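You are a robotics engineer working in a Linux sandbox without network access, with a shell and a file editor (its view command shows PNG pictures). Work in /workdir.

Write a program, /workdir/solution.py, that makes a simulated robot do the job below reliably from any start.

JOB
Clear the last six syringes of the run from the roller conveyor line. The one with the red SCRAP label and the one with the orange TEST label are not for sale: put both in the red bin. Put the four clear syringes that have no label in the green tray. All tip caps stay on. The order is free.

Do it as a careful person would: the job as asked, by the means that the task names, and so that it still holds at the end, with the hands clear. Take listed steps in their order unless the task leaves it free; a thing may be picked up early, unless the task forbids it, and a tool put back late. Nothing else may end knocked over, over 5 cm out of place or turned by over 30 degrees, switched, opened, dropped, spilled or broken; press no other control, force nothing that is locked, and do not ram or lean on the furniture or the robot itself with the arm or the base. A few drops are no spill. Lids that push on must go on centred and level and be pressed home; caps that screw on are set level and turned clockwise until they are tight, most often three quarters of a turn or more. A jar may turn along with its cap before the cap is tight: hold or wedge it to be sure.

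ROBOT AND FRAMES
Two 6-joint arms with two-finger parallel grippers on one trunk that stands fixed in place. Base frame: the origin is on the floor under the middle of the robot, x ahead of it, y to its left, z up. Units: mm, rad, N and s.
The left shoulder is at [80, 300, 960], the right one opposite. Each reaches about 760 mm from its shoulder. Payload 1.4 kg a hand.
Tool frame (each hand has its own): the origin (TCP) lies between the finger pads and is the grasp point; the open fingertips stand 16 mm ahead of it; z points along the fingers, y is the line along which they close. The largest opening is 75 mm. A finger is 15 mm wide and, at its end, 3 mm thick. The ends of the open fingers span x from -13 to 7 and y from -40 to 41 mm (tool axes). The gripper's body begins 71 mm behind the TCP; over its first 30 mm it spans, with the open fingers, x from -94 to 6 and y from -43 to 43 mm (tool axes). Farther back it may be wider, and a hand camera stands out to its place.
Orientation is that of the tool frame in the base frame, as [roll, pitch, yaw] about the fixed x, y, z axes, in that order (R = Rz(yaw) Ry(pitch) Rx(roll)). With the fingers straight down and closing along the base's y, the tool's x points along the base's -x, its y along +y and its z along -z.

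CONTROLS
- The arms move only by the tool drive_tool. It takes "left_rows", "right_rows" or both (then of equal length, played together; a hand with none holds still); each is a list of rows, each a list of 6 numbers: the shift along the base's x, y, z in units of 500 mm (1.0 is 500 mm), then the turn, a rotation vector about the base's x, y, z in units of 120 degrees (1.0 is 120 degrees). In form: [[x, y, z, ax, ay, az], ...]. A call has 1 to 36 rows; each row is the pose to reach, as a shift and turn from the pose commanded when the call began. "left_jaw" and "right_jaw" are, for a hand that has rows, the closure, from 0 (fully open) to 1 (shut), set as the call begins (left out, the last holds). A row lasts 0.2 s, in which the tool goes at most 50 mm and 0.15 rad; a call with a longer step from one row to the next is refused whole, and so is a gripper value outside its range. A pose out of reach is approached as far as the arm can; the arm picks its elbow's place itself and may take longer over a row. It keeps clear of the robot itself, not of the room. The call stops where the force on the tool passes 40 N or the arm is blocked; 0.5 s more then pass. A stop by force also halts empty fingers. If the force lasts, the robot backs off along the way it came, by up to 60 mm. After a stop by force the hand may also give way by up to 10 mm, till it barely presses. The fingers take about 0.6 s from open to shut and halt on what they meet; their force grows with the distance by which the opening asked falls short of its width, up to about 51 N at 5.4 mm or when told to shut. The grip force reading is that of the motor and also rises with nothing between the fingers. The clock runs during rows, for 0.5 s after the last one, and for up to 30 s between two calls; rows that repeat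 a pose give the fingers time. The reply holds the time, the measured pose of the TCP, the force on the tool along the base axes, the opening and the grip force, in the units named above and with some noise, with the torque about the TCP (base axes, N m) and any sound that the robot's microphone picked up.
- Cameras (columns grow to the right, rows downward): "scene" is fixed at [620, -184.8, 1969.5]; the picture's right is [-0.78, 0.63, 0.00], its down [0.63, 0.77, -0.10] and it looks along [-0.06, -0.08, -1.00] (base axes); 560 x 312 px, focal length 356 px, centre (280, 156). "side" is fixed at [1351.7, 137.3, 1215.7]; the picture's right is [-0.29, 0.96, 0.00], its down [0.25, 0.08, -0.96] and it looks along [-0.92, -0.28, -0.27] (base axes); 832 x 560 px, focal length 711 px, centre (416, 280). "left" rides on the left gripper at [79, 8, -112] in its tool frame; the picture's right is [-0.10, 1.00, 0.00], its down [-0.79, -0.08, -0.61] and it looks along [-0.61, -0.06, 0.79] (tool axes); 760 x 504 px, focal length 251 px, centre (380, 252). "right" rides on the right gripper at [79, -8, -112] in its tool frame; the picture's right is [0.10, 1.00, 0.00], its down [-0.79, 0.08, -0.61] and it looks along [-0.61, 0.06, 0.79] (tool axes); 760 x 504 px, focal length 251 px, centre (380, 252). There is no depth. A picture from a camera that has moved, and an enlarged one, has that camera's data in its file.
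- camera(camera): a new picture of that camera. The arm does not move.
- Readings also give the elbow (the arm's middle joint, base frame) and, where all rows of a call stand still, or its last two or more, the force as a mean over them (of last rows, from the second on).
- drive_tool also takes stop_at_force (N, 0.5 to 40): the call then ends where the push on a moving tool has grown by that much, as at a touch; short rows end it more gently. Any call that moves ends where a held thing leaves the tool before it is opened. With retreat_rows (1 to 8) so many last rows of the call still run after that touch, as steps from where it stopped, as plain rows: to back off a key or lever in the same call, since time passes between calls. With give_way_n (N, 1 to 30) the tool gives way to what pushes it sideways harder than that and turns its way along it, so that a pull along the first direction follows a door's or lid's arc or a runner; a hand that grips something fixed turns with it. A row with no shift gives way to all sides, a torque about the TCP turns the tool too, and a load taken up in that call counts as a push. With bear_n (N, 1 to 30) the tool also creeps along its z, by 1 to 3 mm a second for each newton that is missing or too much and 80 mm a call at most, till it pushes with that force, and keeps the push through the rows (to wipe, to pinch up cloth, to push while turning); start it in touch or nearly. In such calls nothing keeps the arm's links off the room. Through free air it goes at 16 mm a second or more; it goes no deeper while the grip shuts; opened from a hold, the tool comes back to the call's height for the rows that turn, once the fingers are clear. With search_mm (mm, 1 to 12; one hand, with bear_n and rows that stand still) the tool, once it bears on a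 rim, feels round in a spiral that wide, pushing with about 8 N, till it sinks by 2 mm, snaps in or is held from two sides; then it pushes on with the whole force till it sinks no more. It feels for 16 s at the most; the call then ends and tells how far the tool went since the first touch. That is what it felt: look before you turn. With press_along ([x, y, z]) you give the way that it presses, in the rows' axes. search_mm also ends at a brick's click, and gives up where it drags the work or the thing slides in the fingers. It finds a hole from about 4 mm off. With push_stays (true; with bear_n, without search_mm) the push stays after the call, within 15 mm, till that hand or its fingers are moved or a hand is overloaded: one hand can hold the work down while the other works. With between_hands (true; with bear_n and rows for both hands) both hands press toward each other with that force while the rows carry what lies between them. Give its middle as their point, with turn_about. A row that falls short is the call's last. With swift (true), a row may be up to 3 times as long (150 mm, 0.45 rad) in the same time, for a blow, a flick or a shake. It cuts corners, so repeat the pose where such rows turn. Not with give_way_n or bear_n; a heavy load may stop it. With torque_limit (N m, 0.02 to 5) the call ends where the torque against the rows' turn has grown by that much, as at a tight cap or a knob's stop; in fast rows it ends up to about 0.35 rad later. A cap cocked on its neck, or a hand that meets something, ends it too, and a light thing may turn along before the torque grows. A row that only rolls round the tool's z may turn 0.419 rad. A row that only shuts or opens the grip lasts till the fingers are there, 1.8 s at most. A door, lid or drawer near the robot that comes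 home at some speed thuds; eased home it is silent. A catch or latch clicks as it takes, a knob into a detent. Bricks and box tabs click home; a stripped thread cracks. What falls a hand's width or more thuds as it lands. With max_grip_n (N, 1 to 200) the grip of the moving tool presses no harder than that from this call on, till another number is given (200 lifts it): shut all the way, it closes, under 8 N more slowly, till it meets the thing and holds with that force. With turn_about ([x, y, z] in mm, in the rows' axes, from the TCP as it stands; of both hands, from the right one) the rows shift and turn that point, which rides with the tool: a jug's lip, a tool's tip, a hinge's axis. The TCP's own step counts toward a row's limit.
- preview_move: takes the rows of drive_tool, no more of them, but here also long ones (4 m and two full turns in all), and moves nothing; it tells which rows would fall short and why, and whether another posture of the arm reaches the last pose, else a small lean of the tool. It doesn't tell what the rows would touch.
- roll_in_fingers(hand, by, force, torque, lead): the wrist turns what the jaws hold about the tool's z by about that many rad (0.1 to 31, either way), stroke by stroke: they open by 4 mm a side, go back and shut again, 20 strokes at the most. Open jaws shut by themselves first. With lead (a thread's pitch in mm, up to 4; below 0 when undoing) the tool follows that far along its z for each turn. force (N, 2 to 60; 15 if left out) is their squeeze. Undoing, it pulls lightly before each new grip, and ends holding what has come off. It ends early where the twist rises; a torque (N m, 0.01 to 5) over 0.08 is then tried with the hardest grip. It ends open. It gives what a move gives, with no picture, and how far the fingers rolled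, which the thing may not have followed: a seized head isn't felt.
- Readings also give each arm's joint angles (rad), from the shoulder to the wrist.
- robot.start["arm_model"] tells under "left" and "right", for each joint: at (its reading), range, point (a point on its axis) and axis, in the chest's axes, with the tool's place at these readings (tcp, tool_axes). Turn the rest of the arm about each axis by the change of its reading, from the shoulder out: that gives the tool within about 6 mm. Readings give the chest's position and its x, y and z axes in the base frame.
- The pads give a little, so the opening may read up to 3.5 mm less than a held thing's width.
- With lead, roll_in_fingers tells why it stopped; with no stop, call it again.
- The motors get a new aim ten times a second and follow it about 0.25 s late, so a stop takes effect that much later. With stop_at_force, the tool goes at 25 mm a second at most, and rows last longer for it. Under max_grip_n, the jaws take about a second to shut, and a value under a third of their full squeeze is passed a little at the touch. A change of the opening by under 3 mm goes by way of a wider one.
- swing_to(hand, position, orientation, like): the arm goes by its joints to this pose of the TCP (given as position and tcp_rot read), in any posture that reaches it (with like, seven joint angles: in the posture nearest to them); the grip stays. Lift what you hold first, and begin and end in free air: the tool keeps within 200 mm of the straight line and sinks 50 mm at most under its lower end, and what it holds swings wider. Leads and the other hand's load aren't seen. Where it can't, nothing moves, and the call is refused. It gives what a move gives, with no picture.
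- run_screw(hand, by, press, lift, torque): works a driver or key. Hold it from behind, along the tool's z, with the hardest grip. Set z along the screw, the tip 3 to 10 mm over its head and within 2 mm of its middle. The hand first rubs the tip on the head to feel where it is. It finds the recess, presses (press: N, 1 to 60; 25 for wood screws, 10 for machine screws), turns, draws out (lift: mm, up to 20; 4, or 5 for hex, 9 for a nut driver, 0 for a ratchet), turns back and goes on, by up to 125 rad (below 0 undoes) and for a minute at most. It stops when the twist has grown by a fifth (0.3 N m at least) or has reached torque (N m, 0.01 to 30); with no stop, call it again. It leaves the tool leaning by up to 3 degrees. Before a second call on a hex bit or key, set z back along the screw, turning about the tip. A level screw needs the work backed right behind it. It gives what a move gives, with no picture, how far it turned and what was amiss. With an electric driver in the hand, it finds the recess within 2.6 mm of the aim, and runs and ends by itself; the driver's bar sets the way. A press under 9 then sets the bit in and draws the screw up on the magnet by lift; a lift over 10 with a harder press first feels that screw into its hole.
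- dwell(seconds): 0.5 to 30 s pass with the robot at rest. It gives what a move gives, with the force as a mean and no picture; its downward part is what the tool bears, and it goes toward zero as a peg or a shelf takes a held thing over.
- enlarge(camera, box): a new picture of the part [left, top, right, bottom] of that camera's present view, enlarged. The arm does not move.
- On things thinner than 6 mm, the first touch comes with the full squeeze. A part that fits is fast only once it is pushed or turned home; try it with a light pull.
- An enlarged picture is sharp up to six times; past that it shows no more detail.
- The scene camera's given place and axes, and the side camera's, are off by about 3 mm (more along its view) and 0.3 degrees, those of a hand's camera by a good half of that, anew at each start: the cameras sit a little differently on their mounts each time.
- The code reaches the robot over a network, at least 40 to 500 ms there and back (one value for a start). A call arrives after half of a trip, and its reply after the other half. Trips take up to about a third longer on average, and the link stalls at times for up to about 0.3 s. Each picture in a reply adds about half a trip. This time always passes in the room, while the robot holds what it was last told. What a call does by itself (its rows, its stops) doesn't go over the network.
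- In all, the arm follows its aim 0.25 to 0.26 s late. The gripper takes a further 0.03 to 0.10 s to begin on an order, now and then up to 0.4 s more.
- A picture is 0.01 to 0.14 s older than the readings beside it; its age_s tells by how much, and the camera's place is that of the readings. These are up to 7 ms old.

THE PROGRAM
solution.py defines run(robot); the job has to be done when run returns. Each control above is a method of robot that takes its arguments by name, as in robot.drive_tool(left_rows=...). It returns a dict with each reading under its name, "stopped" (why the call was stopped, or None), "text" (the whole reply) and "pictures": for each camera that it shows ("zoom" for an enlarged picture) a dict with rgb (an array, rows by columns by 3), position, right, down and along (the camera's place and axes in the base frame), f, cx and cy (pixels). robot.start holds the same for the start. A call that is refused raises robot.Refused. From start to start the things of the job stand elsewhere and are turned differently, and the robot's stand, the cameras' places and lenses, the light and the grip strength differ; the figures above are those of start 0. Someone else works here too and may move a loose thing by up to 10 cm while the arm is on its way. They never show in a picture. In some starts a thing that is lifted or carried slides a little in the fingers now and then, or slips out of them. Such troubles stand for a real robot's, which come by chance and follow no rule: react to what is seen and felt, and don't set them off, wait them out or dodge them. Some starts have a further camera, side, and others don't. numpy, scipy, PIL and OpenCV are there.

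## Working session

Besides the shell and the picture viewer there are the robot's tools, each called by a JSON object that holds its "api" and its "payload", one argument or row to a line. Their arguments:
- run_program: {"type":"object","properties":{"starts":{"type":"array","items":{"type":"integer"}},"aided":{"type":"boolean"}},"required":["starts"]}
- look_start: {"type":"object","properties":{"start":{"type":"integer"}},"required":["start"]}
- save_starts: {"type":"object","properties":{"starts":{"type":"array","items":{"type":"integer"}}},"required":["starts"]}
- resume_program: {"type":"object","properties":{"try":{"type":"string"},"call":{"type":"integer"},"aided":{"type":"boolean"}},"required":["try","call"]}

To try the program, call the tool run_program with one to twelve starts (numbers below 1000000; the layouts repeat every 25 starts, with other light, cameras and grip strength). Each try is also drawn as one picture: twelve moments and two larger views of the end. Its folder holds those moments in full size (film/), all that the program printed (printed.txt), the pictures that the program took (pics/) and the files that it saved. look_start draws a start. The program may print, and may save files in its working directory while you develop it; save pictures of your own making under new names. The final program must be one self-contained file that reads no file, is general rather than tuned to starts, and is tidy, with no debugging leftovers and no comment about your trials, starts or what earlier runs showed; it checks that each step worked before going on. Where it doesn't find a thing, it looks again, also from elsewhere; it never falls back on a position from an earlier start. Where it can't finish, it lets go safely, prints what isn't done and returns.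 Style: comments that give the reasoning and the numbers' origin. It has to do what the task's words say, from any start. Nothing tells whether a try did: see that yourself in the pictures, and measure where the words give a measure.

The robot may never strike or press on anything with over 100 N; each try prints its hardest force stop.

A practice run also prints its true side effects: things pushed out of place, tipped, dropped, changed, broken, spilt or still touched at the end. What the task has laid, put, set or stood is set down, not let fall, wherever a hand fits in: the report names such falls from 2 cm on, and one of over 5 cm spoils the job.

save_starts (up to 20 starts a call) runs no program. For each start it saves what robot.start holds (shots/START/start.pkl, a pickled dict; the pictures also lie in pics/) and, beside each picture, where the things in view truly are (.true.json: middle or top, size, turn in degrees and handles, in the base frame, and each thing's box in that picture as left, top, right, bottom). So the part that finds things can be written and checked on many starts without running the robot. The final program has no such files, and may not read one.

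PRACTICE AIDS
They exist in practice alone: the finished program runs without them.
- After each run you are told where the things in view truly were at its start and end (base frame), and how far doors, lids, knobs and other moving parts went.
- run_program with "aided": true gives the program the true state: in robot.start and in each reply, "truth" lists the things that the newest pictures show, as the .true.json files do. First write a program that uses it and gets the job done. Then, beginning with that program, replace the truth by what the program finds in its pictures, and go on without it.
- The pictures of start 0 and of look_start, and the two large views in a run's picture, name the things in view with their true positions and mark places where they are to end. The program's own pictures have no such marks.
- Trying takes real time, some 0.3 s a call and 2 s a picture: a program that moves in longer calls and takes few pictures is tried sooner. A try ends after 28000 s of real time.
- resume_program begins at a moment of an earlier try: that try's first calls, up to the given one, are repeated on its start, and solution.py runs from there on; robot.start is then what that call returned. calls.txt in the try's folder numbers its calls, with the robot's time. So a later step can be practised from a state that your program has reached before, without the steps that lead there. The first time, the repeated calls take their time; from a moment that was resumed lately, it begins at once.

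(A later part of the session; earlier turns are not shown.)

```bash
cd /workdir; ls; ls src; wc -l src/*; cat mk.sh; cat ed.py
```

```text
calls.py
calls2.py
dev.py
dev_aided.py
dl.py
dv.py
e1.py
e2.py
e3.py
e4.py
e4s.py
ed.py
fits.py
fric.py
fric2.py
held.py
kin.py
lib.py
loads.py
mk.sh
mosaic.py
nn.sh
nudge.py
old
pics
reach.py
replay.py
rj.py
runs
shots
solution.py
src
start0
sv.py
t1.py
t2.py
t3.py
t4.py
t5.py
t6.py
t7.py
t8.py
t9.py
t_band.py
t_box.py
t_cast.py
t_conv.py
t_down.py
t_far.py
t_fb.py
t_fing.py
t_fit.py
t_joint.py
t_lead.py
t_load.py
t_load2.py
t_load3.py
t_miss.py
t_park.py
t_plan.py
t_reach.py
t_spot.py
t_state.py
t_survey.py
t_true.py
t_vis.py
tidy1.py
tk.py
truth.py
tv.py
view
x_cap.py
x_drop.py
x_move.py
x_two.py
a_geometry.py
b_arm.py
c_vision.py
d_cell.py
e_survey.py
f_motion.py
g_plan.py
h_job.py
  122 src/a_geometry.py
  148 src/b_arm.py
  310 src/c_vision.py
  169 src/d_cell.py
  177 src/e_survey.py
  166 src/f_motion.py
  154 src/g_plan.py
  440 src/h_job.py
 1686 total
#!/bin/bash
# no arguments: the final file; with arguments: a development build
if [ $# = 0 ]; then cat src/*.py | grep -v '# DEV$' > solution.py; else cat src/*.py $@ > solution.py; fi
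python -c "import ast;ast.parse(open('solution.py').read())"
def sub(p,*pairs):
    p='/workdir/src/'+[f for f in __import__('os').listdir('/workdir/src') if f.startswith(p)][0]; s=open(p).read()
    for a,b in pairs:
        assert s.count(a)==1,(p,a,s.count(a)); s=s.replace(a,b)
    open(p,'w').write(s)
```

```bash
cd /workdir; cat src/h_job.py
```

```text
# ---------------------------------------------------------------- the job

# Places from the arm's foot at which the folded arm hides nothing of the work from above.
PARKS = ([150, 190], [220, 20])


class Job:
    def __init__(self, robot):
        self.robot, self.arm, self.cell = robot, Arm(robot), Cell()
        self.held = None        # the syringe in the fingers; its pose is where it was picked up
        self.hold = None        # the tool's pose in the frame of that syringe
        self.pinch = IN_VALLEY  # how it is held
        self.errors = {}        # the hand's error as last measured at the conveyor and at each box
        self.before = None      # the first view of the whole cell from above
        self.misses = []        # the places at which a syringe was reached for in vain, and how
        self.troubles = 0       # how many steps in a row have gone wrong

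    # ---- looking at the whole cell

    def folded(self, offset, z, pitch):
        place = np.append(self.arm.reach.foot[:2] + offset, z)
        return pose(tool_turn(self.arm.reach.bearing(place), pitch, 0), place)

    def scene_view(self):
        x, y = grid(*(np.arange(low, high, 40) for low, high in AREA.T))
        points = np.c_[x, y, np.full(len(x), LINE_TOP)]
        points = points[np.linalg.norm(points - self.arm.reach.foot, axis=1) < FARTHEST + HALF_LENGTH]
        if self.cell.complete:
            points = points[self.cell.within_bounds(points)]
        view = sharpened(self.robot, self.robot.camera(camera="scene")["pictures"]["scene"], points)
        view.hidden = covered(view, self.arm.reach.solids(self.arm.pose))
        return view

    def overviews(self, known):
        """Views of the cell, each from elsewhere, and whether it was taken with the arm parked.
        If the scene camera does not show all, the hand's camera looks from three bearings."""
        arm = self.arm
        if self.held:
            # A syringe waits low over the rollers, in case it slips.
            self.carry_to(shifted(self.release_at(LINE), HOVER * UP), known)
            yield self.scene_view(), False
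            return
        for offset in PARKS:
            arm.travel(self.folded(offset, 1020, -20 * DEG), known.blocks())
            yield self.scene_view(), True
        for bearing in np.array([25, -15, -55]) * DEG:
            offset = 330 * np.array([np.cos(bearing), np.sin(bearing)])
            arm.travel(self.folded(offset, 1080, -10 * DEG), [], right_jaw=0.0)
            view = arm.look()
            if self.cell.complete:
                self.locate_hand(view, LINE, 7, 3, spread=12)
            view.hidden = covered(view, arm.reach.solids(arm.pose)[:3] + hand_solids(arm.pose, arm.width))
            yield view, False

    def survey(self):
        """Find the boxes and the syringes anew, and look from elsewhere while any is missing."""
        known, foot = self.cell, self.arm.reach.foot
        cell = Cell(known.line, known.blocked)
        if self.held:
            # The hand will hide part of the conveyor, so what lay there is taken to lie there still.
            cell.syringes = [s for s in known.syringes if known.over_line(s.pose[:3, 3])]
        for view, is_parked in self.overviews(known):
            for box in (TRAY, BIN):
                T = None if box in cell.boxes else find_box(view, box)
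                if T is not None:
                    cell.boxes[box] = T
            if cell.line is None and TRAY in cell.boxes:
                cell.line = find_line(view, (cell.boxes[TRAY][:3, 3] + foot) / 2)
            if not cell.complete:
                continue
            self.cell = cell
            for syringe in find_syringes(view, cell, self.before if is_parked else None, foot):
                is_hidden = self.held and cell.over_line(syringe.pose[:3, 3])
                if len(cell.syringes) < COUNT and not is_hidden and not any(map(syringe.coincides, cell.syringes)):
                    cell.syringes.append(syringe)
            if is_parked and self.before is None:
                view.hidden |= covered(view, [box_solid(T, box) for box, T in cell.boxes.items()]
                                       + [solid for s in cell.syringes for solid in syringe_solids(s.pose)])
                self.before = view
            note("survey", len(cell.syringes), [(*T[:2, 3].round().tolist(), round(heading_of(T) / DEG)) for T in cell.boxes.values()])  # DEV
            if len(cell.syringes) == COUNT:
                break
        if not cell.complete:
            raise Trouble("the conveyor, the tray or the bin was not found")

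    # ---- looking with the hand's camera

    def load(self):
        return carry(np.linalg.inv(self.hold), LOAD) if self.held else np.zeros((0, 3))

    def visible_in(self, view, with_load=True):
        """A filter that drops the edges which the hand or its load may cover."""
        solids = hand_solids(self.arm.pose, self.arm.width)
        if with_load and self.held:
            solids += syringe_solids(self.arm.pose @ np.linalg.inv(self.hold))
        return uncovered(view, solids)

    def landmark_edges(self, view, landmark, move, spread):
        """The edges of a box, or of the rollers by the hand and of the syringes between them."""
        cell, tool = self.cell, self.arm.pose[:3, 3]
        if landmark is BIN:
            return box_edges(view, move @ cell.boxes[BIN], BIN)
        if landmark is TRAY:
            # Its ribs may be hidden by its syringes, and any part of it by the bin.
            inside = [solid for s in cell.syringes if cell.box_round(s.pose[:3, 3]) is TRAY
                      for solid in syringe_solids(move @ s.pose)]
            edges = uncovered(view, inside)(box_edges(view, move @ cell.boxes[TRAY], TRAY))
            return edges and beside_bin(edges, view.eye, move @ cell.boxes[BIN])
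        middle = round(place_in(cell.line, tool)[1] / PITCH)
        near = [s for s in cell.syringes if cell.in_valley(s.pose)
                and abs(place_in(cell.line, s.pose[:3, 3])[1] / PITCH - middle) < spread + 1]
        edges = outlines(view, rollers(move @ cell.line, middle - spread, middle + spread)
                         + [(syringe_solids(move @ s.pose), LIGHT, 4.0) for s in near])
        return edges and Cell(move @ cell.line).above_covers(edges, view.eye)

    def locate_hand(self, view, landmark, mm, degrees, spread=4):
        """Correct the hand's pose by a thing whose place is known; tells whether it was found."""
        visible = self.visible_in(view)
        # The rollers all look alike, so a wider search could only mistake one for its neighbour.
        fit = fit_edges(view, lambda move: visible(self.landmark_edges(view, landmark, move, spread)),
                        twists(mm * np.eye(3), degrees * DEG * np.eye(3)), self.arm.pose[:3, 3],
                        restarts=0 if landmark is LINE else 16)
        # A wrong pose can match up to half of the edges, and a box has no room for a 5 mm error.
        if fit.support < 0.55 or (landmark is not LINE and (fit.weakest < 0.15 or fit.doubt > 4.5)):
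            return False
        self.arm.is_at(np.linalg.inv(fit.move) @ self.arm.pose)
        self.arm.place(view)
        return True

    def sight(self, landmark, rough=False, needed=True):
        """Find the hand by the conveyor or a box. After a long move it may be off by some 7 mm
        and 3 degrees, after a short one by a third of that."""
        view = self.arm.look()
        if self.locate_hand(view, landmark, *((7, 3) if rough else (2.5, 1))):
            self.errors[landmark] = self.arm.shift, self.arm.twist
        elif needed:
            raise Trouble(f"the {landmark.name} does not look as expected")
        return view

    def expect_error_of(self, landmark):
        self.arm.shift, self.arm.twist = self.errors.get(landmark, (self.arm.shift, self.arm.twist))

    def sight_syringe(self, view, syringe, rough=False):
        """Correct a syringe's pose; from above, it may even have been seen the wrong way round."""
        cell, visible = self.cell, self.visible_in(view)
        if rough:
            support, T = cell.search_syringe(view, syringe.pose, syringe.pose[:3, 3] + 1e4 * UP, [0, -12, 12], visible)
        else:
            fit = cell.fit_syringe(view, syringe.pose, 3, visible)
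            support, T = fit.support, fit.move @ syringe.pose
        # Glare may bleach the ground along one whole side of it.
        if support < (0.55 if rough else 0.4):
            raise Trouble("a syringe is not where it was")
        syringe.pose = T

    def sight_load(self, view):
        """Measure how the syringe sits in the fingers; it can slide and swivel between the pads."""
        self.check_grip()
        tool, visible = self.arm.pose, self.visible_in(view, with_load=False)
        believed, pinched = tool @ np.linalg.inv(self.hold), carry(tool, TIP[None])[0]
        along, across, upward = believed[:3, 0], tool[:3, 1], believed[:3, 2]
        # Fingertips that stood on the rollers hold the barrel at a well-known depth.
        depth = 0.7 if self.pinch is IN_VALLEY else 2.0
        freedom = twists([2 * along, depth * upward, 0.2 * across], [1.5 * DEG * across, DEG * upward])

        def fit_from(slide, swivel, yaw):
            R = turn((swivel * across + yaw * upward) * DEG)
            T = pose(R, pinched - R @ pinched) @ shifted(believed, slide * along)
            fit = fit_edges(view, lambda move: visible(outlines(view, [(syringe_solids(move @ T), ANY, 3.5)], 3)),
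                            freedom, pinched)
            return fit.support, fit.move @ T, np.hypot(slide, swivel)

        support, T, _ = fit_from(0, 0, 0)
        first = support  # DEV
        if support < 0.75:
            # Seen almost end on, many poses look alike; a big change needs better evidence.
            starts = grid(np.arange(-18, 19, 9), np.arange(-18, 19, 6), [-4, 0, 4])
            found = max(map(fit_from, *starts), key=lambda found: found[0] - 0.003 * found[2])
            if found[0] > 0.84:
                support, T, _ = found
        note('load', '%.2f %.2f' % (first, support), place_in(believed, T[:3, 3]).round(1), (turn_of(believed[:3, :3].T @ T[:3, :3]) / DEG).round(1))  # DEV
        if support < 0.6:
            raise Trouble("the syringe sits askew in the fingers")
        self.hold = np.linalg.inv(T) @ tool

    # ---- moving a syringe

    def is_gripping(self):
        """The pads give a little, so the opening reads up to 3.5 mm less than what they hold."""
        return -4 < self.arm.width - self.pinch.thickness < 1.5

    def check_grip(self):
        if not self.is_gripping():
            raise Trouble("the syringe is not between the fingers")

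    def pick(self, syringe, pinch):
        """Take hold of a syringe and lift it. The grasp is chosen anew if the closer look shows
        that the syringe lies otherwise than it seemed from above."""
        arm, cell = self.arm, self.cell
        landmark, in_valley = cell.landmark_by(syringe), cell.in_valley(syringe.pose)

        def over(height):
            return shifted(syringe.pose @ grasp, height * UP)

        for _ in range(3):
            grasp, planned = choose_grasp(arm, cell, syringe, pinch), syringe.pose
            if grasp is None:
                raise Trouble("the fingers cannot get at a syringe")
            arm.travel(over(HOVER), cell.blocks(), right_jaw=1 - pinch.opening / 75)
            self.sight_syringe(self.sight(landmark, rough=True, needed=in_valley), syringe, rough=True)
            if planned[:3, 0] @ syringe.pose[:3, 0] > 0.95 and arm.reach.slack(arm.as_read(over(10))) > 3:
                break
        else:
            raise Trouble("it is unclear how a syringe lies")
        note("grasp", (arm.angles(over(0)) / DEG).round(), grasp[0, 3].round(), arm.reach.slack(arm.as_read(over(0))).round())  # DEV
        if cell.is_done(syringe):
            raise Trouble("a syringe is in its place after all")
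        # At 28 mm the fingertips are still over the syringe's flange and the tray's rim.
        if in_valley:
            arm.play([arm.as_read(over(28))])
        elif not arm.lower(over(28)):
            raise Trouble("something is in the way of the hand")
        # The fingertips pass the syringe with 3 to 8 mm to spare, so they must be within 3 mm.
        for height in (20, 16, 13):
            arm.creep(over(height))
            self.sight_syringe(self.sight(landmark, needed=in_valley), syringe)
            if abs(place_in(over(height), arm.pose[:3, 3])[1]) < 3:
                break
        arm.creep(over(9))
        # Press once, unless the hand has sunk that far by itself, and again if it hangs high.
        for enough in (2 - pinch.press, 3):
            if arm.pose[2, 3] > over(enough)[2, 3]:
                arm.creep(over(-pinch.press), step=4.0)
        note("pressed", (arm.pose[:3, 3] - over(0)[:3, 3]).round(1))  # DEV
        self.pinch = pinch
        arm.grip(0)
        note("shut", arm.width, (arm.pose[:3, 3] - over(0)[:3, 3]).round(1))  # DEV
        self.check_grip()
        # The pads centre the syringe between them, but touch too little of it to turn it.
        local = np.linalg.inv(arm.pose) @ syringe.pose
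        pinched = local[:3, 3] + local[:3, 0] * place_in(local, TIP)[0]
        self.held, self.hold = syringe, np.linalg.inv(shifted(local, [0, -pinched[1], 0]))
        cell.syringes.remove(syringe)
        arm.rise(HOVER)
        self.check_grip()
        # Shut on the cap, the fingers hide the whole syringe from the hand's camera.
        if pinch is not BY_CAP:
            self.sight_load(arm.look())

    def carry_to(self, goal, cell):
        """Carry the syringe along the conveyor and over the table, not across the gap to the floor.
        The hand stays higher than the bin near the boxes, since these may have been moved."""
        arm = self.arm
        blocks = cell.blocks() + [block(T, 0, 0, 200, 200, TABLE_Z + box.size[2]) for box, T in cell.boxes.items()]
        ends = [place for place in (arm.pose[:3, 3], goal[:3, 3]) if cell.over_line(place)]
        if len(ends) == 1:
            across, _, height = place_in(cell.line, ends[0])
            corner = carry(cell.line, np.array([[across, place_in(cell.line, cell.boxes[TRAY][:3, 3])[1], height]]))[0]
            way = polyline([ends[0], corner], 10)
            way = way[np.linalg.norm((way - arm.reach.foot)[:, :2], axis=1) < 580]
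            if len(way) > 3:
                on_line = arm.pose if cell.over_line(arm.pose[:3, 3]) else goal
                arm.travel(pose(on_line[:3, :3], way[-1]), cell.blocks(), self.load())
        arm.travel(goal, blocks, self.load())
        self.check_grip()

    def set_down(self, release):
        """Lower the syringe, let go and draw the hand out."""
        arm = self.arm
        top = arm.pose[2, 3] - release[2, 3]
        if not arm.lower(release):
            self.cell.blocked.append((release @ np.linalg.inv(self.hold))[:3, 3])
            raise Trouble("something is in the way of the syringe")
        self.check_grip()
        arm.grip(LET_GO_OPENING)
        note("opened", arm.width)  # DEV
        if arm.width < LET_GO_OPENING - 1.2:
            # Something holds the fingers from outside, and would be lifted along.
            arm.grip(arm.width - 3.2)
        self.held = None
        arm.rise(top + 20)

    def release_at(self, place, near=None):
        arm = self.arm
        (cost, release), = releases(arm, self.cell, place, self.hold[None], near)
        note("release", round(min(cost, 999)), ((release @ np.linalg.inv(self.hold))[:3, 3] - [0, 0, TABLE_Z + WALL + LYING]).round(1), (arm.angles(release) / DEG).round(), arm.reach.slack(arm.as_read(release)).round())  # DEV
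        if not np.isfinite(cost):
            raise Trouble(f"the {place.name} is out of reach")
        return release

    def put(self):
        """Take the held syringe to its box, line the hand up there and set the syringe down."""
        arm, cell, box = self.arm, self.cell, self.held.box
        self.expect_error_of(box)
        release = self.release_at(box)
        self.carry_to(release, cell)
        try:
            view = self.sight(box, rough=True)
        except Trouble:
            # From higher up, more of the box is in view.
            arm.rise(HOVER)
            view = self.sight(box, rough=True)
        self.sight_load(view)
        release = self.release_at(box, release)
        for _ in range(3):
            # Half way through the gap over the rim, the joints already bear as they will at the end.
            arm.travel(shifted(release, 20 * UP), cell.blocks(), self.load())
            arm.creep(release, arm.pose[2, 3] - release[2, 3] - TRAVEL_GAP / 2)
            # If this closer look keeps failing, the one from above has to do.
            self.sight_load(self.sight(box, needed=self.troubles < 2))
            release = self.release_at(box, release)
            if np.linalg.norm(release[:2, 3] - arm.pose[:2, 3]) < 6:
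                break
        self.set_down(release)

    def needs_new_hold(self):
        """Whether the syringe had better be laid back and taken anew where the arm is free to lean:
        if it hangs by its cap, or if that shortens a long fall into its box by 15 mm (45 in cost)."""
        arm, cell, box = self.arm, self.cell, self.held.box
        if self.pinch is BY_CAP:
            return True
        valleys, valley_cost = free_valleys(cell, arm.reach.foot)
        again = Syringe(valleys[valley_cost.argmin()], self.held.labelled)
        (cost, _), = releases(arm, cell, box, self.hold[None])
        if cost < 45 or np.linalg.norm(again.pose[:3, 3] - self.held.pose[:3, 3]) < 3 * PITCH:
            return False
        hold = choose_grasp(arm, cell, again, IN_VALLEY)
        return hold is not None and releases(arm, cell, box, hold[None])[0][0] + 45 < cost

    def lay_back(self):
        """Lay the syringe on the rollers, to take hold of it anew."""
        self.expect_error_of(LINE)
        release = self.release_at(LINE)
        self.carry_to(shifted(release, HOVER * UP), self.cell)
        self.sight(LINE, rough=True, needed=False)
        self.set_down(release)

    def let_go(self):
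        """The last resort: lower the syringe onto whatever lies below, feeling for it, and open."""
        for _ in range(15):
            height = self.arm.pose[2, 3]
            self.arm.creep(shifted(self.arm.pose, -10 * UP))
            if self.arm.pose[2, 3] > height - 3:
                break
        self.held = None
        self.back_off()

    def back_off(self):
        """After a trouble: keep a syringe that is still held well, let go of anything else, and rise."""
        if not (self.held and self.is_gripping()):
            self.held = None
            self.arm.grip(max(self.arm.width + 8, LET_GO_OPENING))
        self.arm.rise(np.clip(TABLE_Z + BIN_SIZE[2] + HOVER - self.arm.pose[2, 3], 10, None))

    # ---- the whole

    def next_pick(self):
        """The misplaced syringe to take next and its pinch, or None. Loose ones go first, from the
        top, unless they keep making trouble; then those by the tray, so that none is carried over
        another. What was missed twice waits; so does a fetch by the cap, which needs free valleys."""
        cell, options = self.cell, []
        for syringe in (s for s in cell.syringes if not cell.is_done(s)):
            place = syringe.pose[:3, 3]
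            if cell.in_valley(syringe.pose):
                ways, rank = (IN_VALLEY, BY_CAP), cell.beyond(TRAY, place)
            else:
                ways = (IN_TRAY,) if cell.box_round(place) is TRAY else (LOOSE, BY_CAP)
                rank = (0 if self.troubles < 2 else 5000) - place[2]
            for pinch in ways:
                missed = sum(np.linalg.norm(place - old) < 15 and how is pinch for old, how in self.misses)
                if missed < 4:
                    options.append(((missed // 2, pinch is BY_CAP, rank), syringe, pinch))
        for _, syringe, pinch in sorted(options, key=lambda option: option[0]):
            self.expect_error_of(cell.landmark_by(syringe))
            if choose_grasp(self.arm, cell, syringe, pinch) is not None:
                return syringe, pinch
        return None

    def step(self):
        """Look at the cell and move one syringe; tells whether there was any to move. After three
        troubles in a row, a syringe that is still held is laid down, to be taken anew."""
        self.survey()
        if self.held and self.troubles >= 3:
            self.lay_back()
            return True
        if not self.held:
            chosen = self.next_pick()
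            if chosen is None:
                return False
            note("---", chosen[0].pose[:3, 3].round(), chosen[0].labelled, chosen[1].thickness)  # DEV
            syringe, pinch = chosen
            self.misses.append((syringe.pose[:3, 3], pinch))    # until it is in the fingers
            self.pick(syringe, pinch)
            self.misses.pop()
        if self.needs_new_hold():
            self.lay_back()
        else:
            self.put()
        return True

    def attempt(self, action):
        """The action's result, or None after a trouble, from which the hand has then backed off.
        A picture with nothing to fit can make the algebra fail; that is a trouble like any other."""
        try:
            return action()
        except (Trouble, self.robot.Refused, np.linalg.LinAlgError) as trouble:
            print(f"Backing off, since {trouble}.")
            note("TROUBLE", trouble)  # DEV
        with suppress(Trouble, self.robot.Refused):
            self.back_off()
        return None

    def work(self):
        """Step by step until nothing is left to move. The bounds on the steps only make sure that a
        hopeless job ends, with the syringe laid down and the hand clear."""
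        for _ in range(6 * COUNT):
            moved = self.attempt(self.step)
            if moved is False:
                return
            self.troubles = 0 if moved else self.troubles + 1
            if self.troubles >= 10:
                break
        if self.held:
            self.attempt(self.lay_back)
        if self.held:
            self.attempt(self.let_go)
        self.attempt(self.survey)

    def report(self):
        for box, wanted in ((TRAY, PLAIN), (BIN, LABELLED)):
            there = sum(s.box is box and self.cell.is_done(s) for s in self.cell.syringes)
            print(f"{'Done' if there == wanted else 'NOT DONE'}: {there} of {wanted} syringes seen in the {box.name}.")


def run(robot):
    job = Job(robot)
    job.work()
    job.report()
```

```bash
cd /workdir; cat src/a_geometry.py src/b_arm.py src/f_motion.py
```

```text
"""Clear the roller conveyor: labelled syringes into the red bin, plain ones into the green tray.

The right arm does all the work, one syringe at a time:
1. With the arm folded away, the scene camera finds the conveyor, both boxes and all six syringes.
   This comes before every syringe and after the last, so it also checks the step before and shows
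   whatever has been moved or dropped since.
2. Grasp and release are chosen together, from the arm's reach and the hand's clearance.
3. The arm's readings are off by more than the fingers have room. So at the rollers, and again at
   the box, the hand's real pose is found by fitting their outlines to the hand camera's picture.
4. The syringe is measured in the fingers, lowered as far as the hand fits into the box, and let go.
After anything unexpected the hand backs off and the cell is looked at anew.

Units are mm, rad and N, in the robot's base frame unless another is named.
"""
import itertools
from contextlib import suppress
from dataclasses import dataclass

import cv2
import numpy as np
from scipy.linalg import eigh
from scipy.spatial.transform import Rotation

DEG = np.pi / 180
UP = np.array([0.0, 0.0, 1.0])

# Sizes of the cell's fixed parts and of the goods (mm), measured in enlarged pictures.
TABLE_Z = 860.0
ROLLER_Z, ROLLER_R, ROLLER_HALF, PITCH = 879.0, 10.5, 47.5, 31.75
VALLEY_Z = 890.3        # axis of a barrel that rests on two rollers
BARREL_R, FLANGE_R, HALF_LENGTH = 9.0, 13.5, 75.0
LABEL = (-38.0, 14.0)   # the coloured stretch of a label, from the syringe's middle
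BALANCE = -12.0         # its centre of mass, about the middle of barrel and flange
LYING = 11.0            # a syringe on a flat floor: its middle above that floor
WALL = 2.5              # walls and floors of tray and bin
TRAY_SIZE, BIN_SIZE = (176.0, 142.0, 20.0), (185.0, 125.0, 75.0)
LANE, RIB_HALF, RIB_TOP = 34.0, 50.0, 16.0              # three ribs part the tray into four lanes
GAP_HALF, RAIL_TOP = 55.0, 885.0                        # the rails on both sides of the rollers
RAIL_HALF, LINE_HALF, LINE_TOP = 78.0, 118.0, 890.0     # the covers outside these

PLAIN, LABELLED = 4, 2  # how many syringes of each kind the job names
COUNT = PLAIN + LABELLED
FARTHEST = 800.0        # mm from the arm's foot to a syringe's middle: its reach, with a margin
GRIP_FORCE = 30.0       # N: firm on a light syringe, yet well short of the full squeeze of 51 N
SLACK = 20.0            # mm of reach to keep in hand, for the arm's sag and for corrections
TRAVEL_GAP = 20.0       # mm between the travelling hand and anything else: twice the arm's sag


# ---------------------------------------------------------------- poses

def pose(R, p):
    """4 x 4 poses from rotations and places; like most helpers here it takes batches."""
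    R, p = np.asarray(R, float), np.asarray(p, float)
    T = np.zeros(np.broadcast_shapes(R.shape[:-2], p.shape[:-1]) + (4, 4))
    T[..., :3, :3], T[..., :3, 3], T[..., 3, 3] = R, p, 1.0
    return T


def turn(vector):
    """Rotation matrices from rotation vectors."""
    vector = np.asarray(vector, float)
    return Rotation.from_rotvec(vector.reshape(-1, 3)).as_matrix().reshape(vector.shape + (3,))


def about(axis, angle):
    return turn(np.multiply.outer(angle, np.eye(3)[axis]))


def turn_of(R):
    return Rotation.from_matrix(R).as_rotvec()


def level(x, y, z, heading):
    return pose(about(2, heading), np.stack(np.broadcast_arrays(x, y, z), -1))


def heading_of(T):
    return np.arctan2(T[..., 1, 0], T[..., 0, 0])


def shifted(T, shift):
    return pose(T[..., :3, :3], T[..., :3, 3] + shift)


def carry(T, points):
    """Points given in the frame T, in T's parent frame."""
    return points @ np.swapaxes(T[..., :3, :3], -1, -2) + T[..., None, :3, 3]


def place_in(T, point):
    """A point of the parent frame, in the frame T."""
    return (point - T[:3, 3]) @ T[:3, :3]


def unit(v):
    return v / np.linalg.norm(v, axis=-1, keepdims=True)


def wrap(angle):
    return (angle + np.pi) % (2 * np.pi) - np.pi


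def ramp(value, zero, one):
    return np.clip((value - zero) / (one - zero), 0, 1)


def grid(*axes):
    """Every combination of the given values, one flat array per axis."""
    return [a.ravel() for a in np.meshgrid(*axes, indexing="ij")]


def polyline(corners, spacing):
    corners = np.asarray(corners, float)
    parts = [np.linspace(a, b, int(np.ceil(np.linalg.norm(b - a) / spacing)) or 1, endpoint=False)
             for a, b in zip(corners, corners[1:])]
    return np.concatenate(parts + [corners[-1:]])


def tool_turn(heading, pitch, roll):
    """Fingers down with the tool's x (the camera's side) at this heading; then rolled about that
    level line and pitched about the closing line. A negative pitch lowers the camera."""
    return about(2, heading) @ about(0, np.pi + np.asarray(roll)) @ about(1, pitch)


# ---------------------------------------------------------------- reach and clearance

class Reach:
    """Closed-form kinematics of the right arm, from the robot's own arm model.

    The first joint swings an upright plane, the next three pitch within it, and the last two
    axes cross in the wrist point, which is fixed in the tool frame."""

    def __init__(self, start):
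        model = start["arm_model"]["right"]
        real = [i for i, axis in enumerate(model["axis"]) if np.any(axis)]
        at, self.limits, point, axis = (np.array(model[key], float)[real]
                                        for key in ("at", "range", "point", "axis"))
        chest = pose(np.array(start["chest axes"]).T, start["chest position"])
        point, axis = carry(chest, point), unit(axis) @ chest[:3, :3].T
        tool = chest @ pose(np.array(model["tool_axes"]).T, model["tcp"])
        wrist = point[5] + axis[5] * ((point[4] - point[5]) @ axis[5])
        self.wrist = place_in(tool, wrist)
        self.foot = point[0]
        outward = np.cross(axis[1], UP)
        chain = np.array([point[1], point[2], point[3], wrist]) - self.foot
        chain = chain @ outward + 1j * chain[:, 2]      # the arm's plane as complex numbers
        self.shoulder, self.links = chain[0], np.abs(np.diff(chain))
        self.point, self.axis, self.at, self.home = point, axis, at, tool
        self.zero = np.zeros(6)
        self.zero = at - self.joints(tool)[0]

    def moves(self, q):
        """How each link has moved from the start at these joint angles."""
        turns = turn(self.axis * (q - self.at)[:, None])
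        steps = pose(turns, self.point - np.einsum("nij,nj->ni", turns, self.point))
        return list(itertools.accumulate(steps, np.matmul))

    def tool(self, q):
        return self.moves(q)[-1] @ self.home

    def solids(self, T):
        """The arm with its tool at T, as convex solids: each link, and last the hand. A radius of
        55 mm covers the links as pictures show them."""
        places = [carry(move, point[None]) for move, point in zip(self.moves(self.joints(T)[0]), self.point)]
        places.append(carry(T, np.array([[-40.0, 0.0, -90.0]])))
        ball = 55 * unit(np.transpose(grid(*[[-1, -0.4, 0.4, 1]] * 3)))
        return [np.concatenate([a + ball, b + ball]) for a, b in zip(places, places[1:])] + [carry(T, hand_points(75))]

    def joints(self, T):
        """Joint angles (elbow up) for tool poses, and the stretch left in the arm (mm)."""
        x, z = T[..., :3, 0], T[..., :3, 2]
        wrist = T[..., :3, :3] @ self.wrist + T[..., :3, 3] - self.foot
        outward = unit(wrist * [1, 1, 0])
        across = np.cross(UP, outward)
        last = unit(np.sum(z * outward, -1)[..., None] * outward + z[..., 2:] * UP)
        hand = np.sum(last * outward, -1) + 1j * last[..., 2]
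        upper, lower, short = self.links
        span = np.sum(wrist * outward, -1) + 1j * wrist[..., 2] - short * hand - self.shoulder
        bend = np.arccos(np.clip((abs(span) ** 2 - upper ** 2 - lower ** 2) / (2 * upper * lower), -1, 1))
        rise = np.angle(span) + np.arctan2(lower * np.sin(bend), upper + lower * np.cos(bend))
        fifth = np.cross(across, last)
        q = np.stack([np.arctan2(outward[..., 1], outward[..., 0]), -rise, bend,
                      rise - bend - np.angle(hand), -np.arcsin(np.clip(np.sum(z * across, -1), -1, 1)),
                      np.arctan2(np.sum(np.cross(fifth, x) * z, -1), np.sum(fifth * x, -1))], -1)
        middle = self.limits.mean(1)
        return wrap(q + self.zero - middle) + middle, upper + lower - abs(span)

    def slack(self, T, joints=slice(None)):
        """How far poses are from the edge of the workspace, in mm. A joint's spare angle counts
        by a lever of 150 mm, about the distance from the wrist to the fingertips."""
        q, stretch = self.joints(T)
        spare = np.minimum(q - self.limits[:, 0], self.limits[:, 1] - q)[..., joints].min(-1)
        return np.minimum(stretch, 150 * spare)

    def bearing(self, p):
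        """Heading from places back to the arm's foot: there the last joint is in mid-range."""
        return np.arctan2(self.foot[1] - p[..., 1], self.foot[0] - p[..., 0])

    def leaned(self, T, slack):
        """The poses, each leaned outward about its TCP just enough to have that much slack."""
        axis = np.cross(UP, unit((self.foot - T[:, :3, 3]) * [1, 1, 0]))
        leans = np.arange(0, 60, 0.25) * DEG
        tries = pose(turn(axis[:, None] * leans[:, None]) @ T[:, None, :3, :3], T[:, None, :3, 3])
        # A lean that gains less than 0.3 mm a degree is not worth making.
        worth = np.minimum(self.slack(tries, [3]), slack) - 0.3 * leans / DEG
        return tries[np.arange(len(T)), worth.argmax(1)]


# A finger's outline in the tool frame, measured in pictures: for some heights z, its edge on
# the camera's side, its sloping back edge, and its thickness.
FINGER_Z = np.array([-55.0, -44.0, -31.0, -12.0, 16.0])
FINGER_FRONT = np.array([12.0, 11.0, 10.0, 8.4, 6.0])
FINGER_BACK = np.array([-92.0, -67.0, -47.0, -29.0, -6.0])
FINGER_THICK = np.array([19.0, 15.5, 11.0, 5.5, 2.5])
TIP = np.array([0.0, 0.0, 16.0])


def hand_points(opening):
    """Points on the fingers, the gripper's body, the camera and its rod, in the tool frame. The
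    sizes are the robot's given ones, with the wrist and the camera's housing from pictures."""
    points = []
    for z in (16, 13, 10, 6, 2, -3, -9, -16, -24, -33, -44, -55):
        front, back, thick = (np.interp(z, FINGER_Z, v) for v in (FINGER_FRONT, FINGER_BACK, FINGER_THICK))
        for side in (-1, 1):
            y = side * (opening / 2 + thick)
            points.append(polyline([[back, y, z], [front, y, z]], 6 if z > 0 else 16))
    for back, front, y, z in ((-94, 8, 45, -66), (-94, 8, 45, -84), (-94, 8, 45, -101),
                              (-77, -11, 35, -125), (-77, -11, 35, -165)):
        points.append(polyline([[front, -y, z], [front, y, z], [back, y, z], [back, -y, z], [front, -y, z]], 18))
    points.append(polyline([[-14, -5, -109], [72, -8, -109]], 11))
    points.append(np.array([(x, y, z) for y in (-19, -8, 3)
                            for x, z in ((71, -120), (89, -106), (102, -123), (84, -137))]))
    return np.concatenate(points)


def block(T, x, y, half_x, half_y, top):
    """An upright obstacle, placed in the frame T: middle, heading, half sizes and top height."""
    return [*carry(T, np.array([[x, y, 0.0]]))[0, :2], heading_of(T), half_x, half_y, top]


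def box_block(T, size):
    return block(T, 0, 0, size[0] / 2, size[1] / 2, TABLE_Z + size[2])


def box_blocks(T, size):
    x, y, top = size[0] / 2, size[1] / 2, TABLE_Z + size[2]
    return ([block(T, 0, 0, x, y, TABLE_Z + WALL)]
            + [block(T, s * (x - WALL / 2), 0, WALL / 2, y, top) for s in (-1, 1)]
            + [block(T, 0, s * (y - WALL / 2), x, WALL / 2, top) for s in (-1, 1)])


def ground_under(points, margin, blocks):
    """For each point, the highest top of the table and of the blocks within `margin` of it."""
    points = points.astype(np.float32)
    ground = np.full(points.shape[:-1], TABLE_Z, np.float32)
    flat = points[..., :2].reshape(-1, 2)
    low, high = flat.min(0, initial=1e6), flat.max(0, initial=-1e6)
    for x, y, heading, half_x, half_y, top in np.float32(blocks):
        if np.any(np.maximum(low - (x, y), (x, y) - high) > half_x + half_y + 2 * np.max(margin)):
            continue
        dx, dy, c, s = points[..., 0] - x, points[..., 1] - y, np.cos(heading), np.sin(heading)
        over = (abs(c * dx + s * dy) < half_x + margin) & (abs(c * dy - s * dx) < half_y + margin)
        ground[over] = np.maximum(ground[over], top)
    return ground


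def lift_needed(points, margin, blocks):
    """How far each set of points must rise to stay `margin` clear of all blocks and the table.
    Blocks reach down to the floor, so a pose that is clear can also be left straight upward."""
    return (ground_under(points, margin, blocks) + margin - points[..., 2]).max(-1)


# ---------------------------------------------------------------- moving the arm

# Friction holds each joint this far (rad) behind its command, in the way that it last turned;
# fitted to pairs of commanded and read poses.
DEAD_BAND = np.array([2.0, 13.0, 7.0, 5.5, 4.5, 4.0]) / 1000


class Trouble(Exception):
    """Something is not as planned, and the cell has to be looked at again."""


class Arm:
    """The right arm. Its methods take real poses. The readings are off from those by a shift and
    by a twist; the twist comes from sagging joints and so swings round with the first joint."""

    def __init__(self, robot):
        self.robot, self.reach = robot, Reach(robot.start)
        self.shift, self.twist = np.zeros(3), np.eye(3)
        self.take_readings(robot.start)
        self.aim, self.lag = self.reading, np.zeros(6)
        view = View(robot.start["pictures"]["right"])
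        self.camera = np.linalg.inv(self.reading) @ view.camera
        self.mount = self.find_mount(view)

    def find_mount(self, view):
        """How far the hand's camera sits from its given place, from where it shows the fingers."""
        def fingers(move):
            edges = outlines(view, [(hand_solids(move @ self.reading, self.width), LIGHT, -5.0)], 4)
            return edges.only(place_in(move @ self.reading, edges.points)[:, 2] > -50)

        fit = fit_edges(view, fingers, twists(2 * np.eye(3)), self.reading[:3, 3])
        return shifted(np.eye(4), -fit.move[:3, 3] @ self.reading[:3, :3] * (fit.support > 0.4))

    def take_readings(self, reply):
        self.reading = pose(Rotation.from_euler("xyz", reply["right_tcp_rot"]).as_matrix(), reply["right_position"])
        self.width = reply["right_width"]

    def twist_at(self, T):
        swing = about(2, self.reach.bearing(T[..., :3, 3]))
        return swing @ self.twist @ np.swapaxes(swing, -1, -2)

    @property
    def pose(self):
        return pose(self.twist_at(self.reading) @ self.reading[:3, :3], self.reading[:3, 3] + self.shift)

    def is_at(self, T):
        """Take T, as found in a picture, for the tool's real pose."""
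        swing = about(2, self.reach.bearing(self.reading[:3, 3]))
        self.twist = swing.T @ T[:3, :3] @ self.reading[:3, :3].T @ swing
        self.shift = T[:3, 3] - self.reading[:3, 3]

    def as_read(self, T):
        return pose(np.swapaxes(self.twist_at(T), -1, -2) @ T[..., :3, :3], T[..., :3, 3] - self.shift)

    def look(self):
        """A new picture from the hand's camera; its given place is also the newest reading."""
        view = View(self.robot.camera(camera="right")["pictures"]["right"])
        self.reading = view.camera @ np.linalg.inv(self.camera)
        self.place(view)
        return view

    def place(self, view):
        view.camera = self.pose @ self.mount @ self.camera

    def play(self, aims, step=25.0, wait=0, **options):
        """Command these poses in turn, then stay for `wait` rows. A row takes at most `step` mm and
        0.1 rad, two thirds of the robot's limit. Near full stretch a small move whips the elbow
        round and the hand swings far off its readings, so rows are shortened there, as the inverse
        root of the stretch left."""
        path = [self.aim]
        for aim in self.reach.leaned(np.array(aims), 2.5):
            start = path[-1]
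            shift, spin = aim[:3, 3] - start[:3, 3], turn_of(aim[:3, :3] @ start[:3, :3].T)
            parts = np.linspace(0, 1, int(max(4 * np.linalg.norm(shift), 1000 * np.linalg.norm(spin))) + 2)[1:, None]
            path += list(pose(turn(parts * spin) @ start[:3, :3], start[:3, 3] + parts * shift))
        path = np.array(path)
        effort = np.max([np.linalg.norm(np.diff(path[:, :3, 3], axis=0), axis=1) / step,
                         np.linalg.norm(np.diff(path[:, :3, :3], axis=0), axis=(1, 2)) / np.sqrt(2) / 0.1,
                         50 * abs(np.diff(np.maximum(self.reach.joints(path)[1], 3) ** -0.5))], 0).cumsum()
        marks = np.linspace(0, effort[-1], int(effort[-1]) + 2)[1:-1]
        path = path[[*np.searchsorted(effort, marks) + 1] + [-1] * (1 + wait)]
        for part in np.array_split(path, len(path) // 36 + 1):
            rows = np.c_[(part[:, :3, 3] - self.aim[:3, 3]) / 500,
                         turn_of(part[:, :3, :3] @ self.aim[:3, :3].T) / (120 * DEG)]
            reply = self.robot.drive_tool(right_rows=rows.tolist(), **options)
            self.take_readings(reply)
            for change in np.diff(self.reach.joints(np.array([self.aim, *part]))[0], axis=0):
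                self.lag = np.clip(self.lag + change, -DEAD_BAND, DEAD_BAND)
            # A call that ends early or falls short leaves the command where the tool has got to.
            fell_short = "out of reach" in reply["text"]
            self.aim = self.reading if reply["stopped"] or fell_short else part[-1]
            if reply["stopped"]:
                raise Trouble(f"a move was stopped ({reply['stopped']})")
            if np.linalg.norm(self.aim[:3, 3] - part[-1, :3, 3]) > 25:
                raise Trouble("a move fell short")

    def grip(self, opening):
        self.play([self.aim], wait=4, right_jaw=float(np.clip(1 - opening / 75, 0, 1)), max_grip_n=GRIP_FORCE)

    def straight_over(self, reading, heights):
        """Poses at these heights over a reading, leaned outward so as to stretch the arm no more."""
        slack = np.clip(self.reach.slack(reading, [3]), 5, SLACK)
        return self.reach.leaned(shifted(reading, np.outer(heights, UP)), slack)

    def creep(self, T, height=0.0, step=10.0):
        """A short way to a pose, or to a height over it, to within about 2 mm. The command keeps its
        present lead over the tool, which bears the arm's weight, and crosses the dead band of each
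        joint that turns back."""
        wanted, = self.straight_over(self.as_read(T), [height])
        goal, now, aim = self.reach.joints(np.array([wanted, self.reading, self.aim]))[0]
        lag = np.clip(self.lag + 4 * (goal - now), -DEAD_BAND, DEAD_BAND)
        command = self.reach.tool(aim + goal - now + lag - self.lag) @ np.linalg.inv(self.reach.tool(aim)) @ self.aim
        if wanted[2, 3] < self.reading[2, 3] - 2:
            # Near full stretch the shoulder turns up as the tool sinks; that must not lift the tool.
            command[2, 3] = min(command[2, 3], self.aim[2, 3])
        self.play([command], step, wait=1)

    def lower(self, T):
        """Down to a pose; tells whether it got there. The joints are soft, so a collision shows
        as a lag long before the force reading tells; short steps keep it to a few newtons. A step
        nearly doubles where the shoulder sticks, so the last is the shortest."""
        top = self.pose[2, 3] - T[2, 3]
        for height in [*np.linspace(top, min(top, 6), int(abs(top - 6) / 13) + 2)[1:], 0]:
            if height < top - 6 and self.pose[2, 3] < T[2, 3] + height + 3:
                continue
            # A joint that merely sticks comes along at the second attempt.
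            for _ in range(2):
                self.creep(T, height)
                note("down", (self.pose[:3, 3] - T[:3, 3] - height * UP).round(1))  # DEV
                if self.pose[2, 3] < T[2, 3] + height + 6:
                    break
            else:
                return False
        return True

    def rise(self, height):
        self.play(self.straight_over(self.reading, np.linspace(0, height, 6)[2:]), step=12.0)

    def angles(self, T):
        """The tool's heading (from the bearing of the arm's foot), pitch and roll: see tool_turn."""
        heading, roll, pitch = Rotation.from_matrix(T[:3, :3] @ about(0, np.pi)).as_euler("ZXY")
        return np.array([wrap(heading - self.reach.bearing(T[:3, 3])), -pitch, roll])

    def travel(self, goal, blocks, load=np.zeros((0, 3)), **options):
        """To a pose by way of free air, as low as the blocks allow for the hand and for its load
        (points in the tool frame). The tool leans outward where it could not reach otherwise."""
        start, a, b = self.pose, self.angles(self.pose), self.angles(goal)
        n = int(max(np.linalg.norm(goal[:3, 3] - start[:3, 3]) / 20, np.abs(b - a).max() / 0.08)) + 2
        places, (heading, pitch, roll) = np.linspace(start[:3, 3], goal[:3, 3], n), np.linspace(a, b, n).T
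        # The way bends round the arm's foot, 260 mm off it unless one of its ends is nearer; on
        # the straight way, the folded arm could swing into the trunk.
        outward = (places - self.reach.foot) * [1, 1, 0]
        radius = np.linalg.norm(outward, axis=1, keepdims=True)
        places += unit(outward) * np.maximum(min(radius[[0, -1]].min(), 260) - radius, 0)
        path = pose(tool_turn(heading + self.reach.bearing(places), pitch, roll), places)
        points = np.concatenate([hand_points(self.width), load])
        for _ in range(2):
            read = self.reach.leaned(self.as_read(path), SLACK)
            leaned = pose(self.twist_at(path) @ read[:, :3, :3], path[:, :3, 3])
            lift = np.maximum(lift_needed(carry(leaned, points), TRAVEL_GAP, blocks), 0)
            # Rise early and sink late, at no more than 15 mm a row.
            apart = abs(np.subtract.outer(np.arange(n), np.arange(n)))
            path[:, 2, 3] += (lift - 15 * np.maximum(apart - 1, 0)).max(1)
        self.play(self.reach.leaned(self.as_read(path), SLACK), **options)
```

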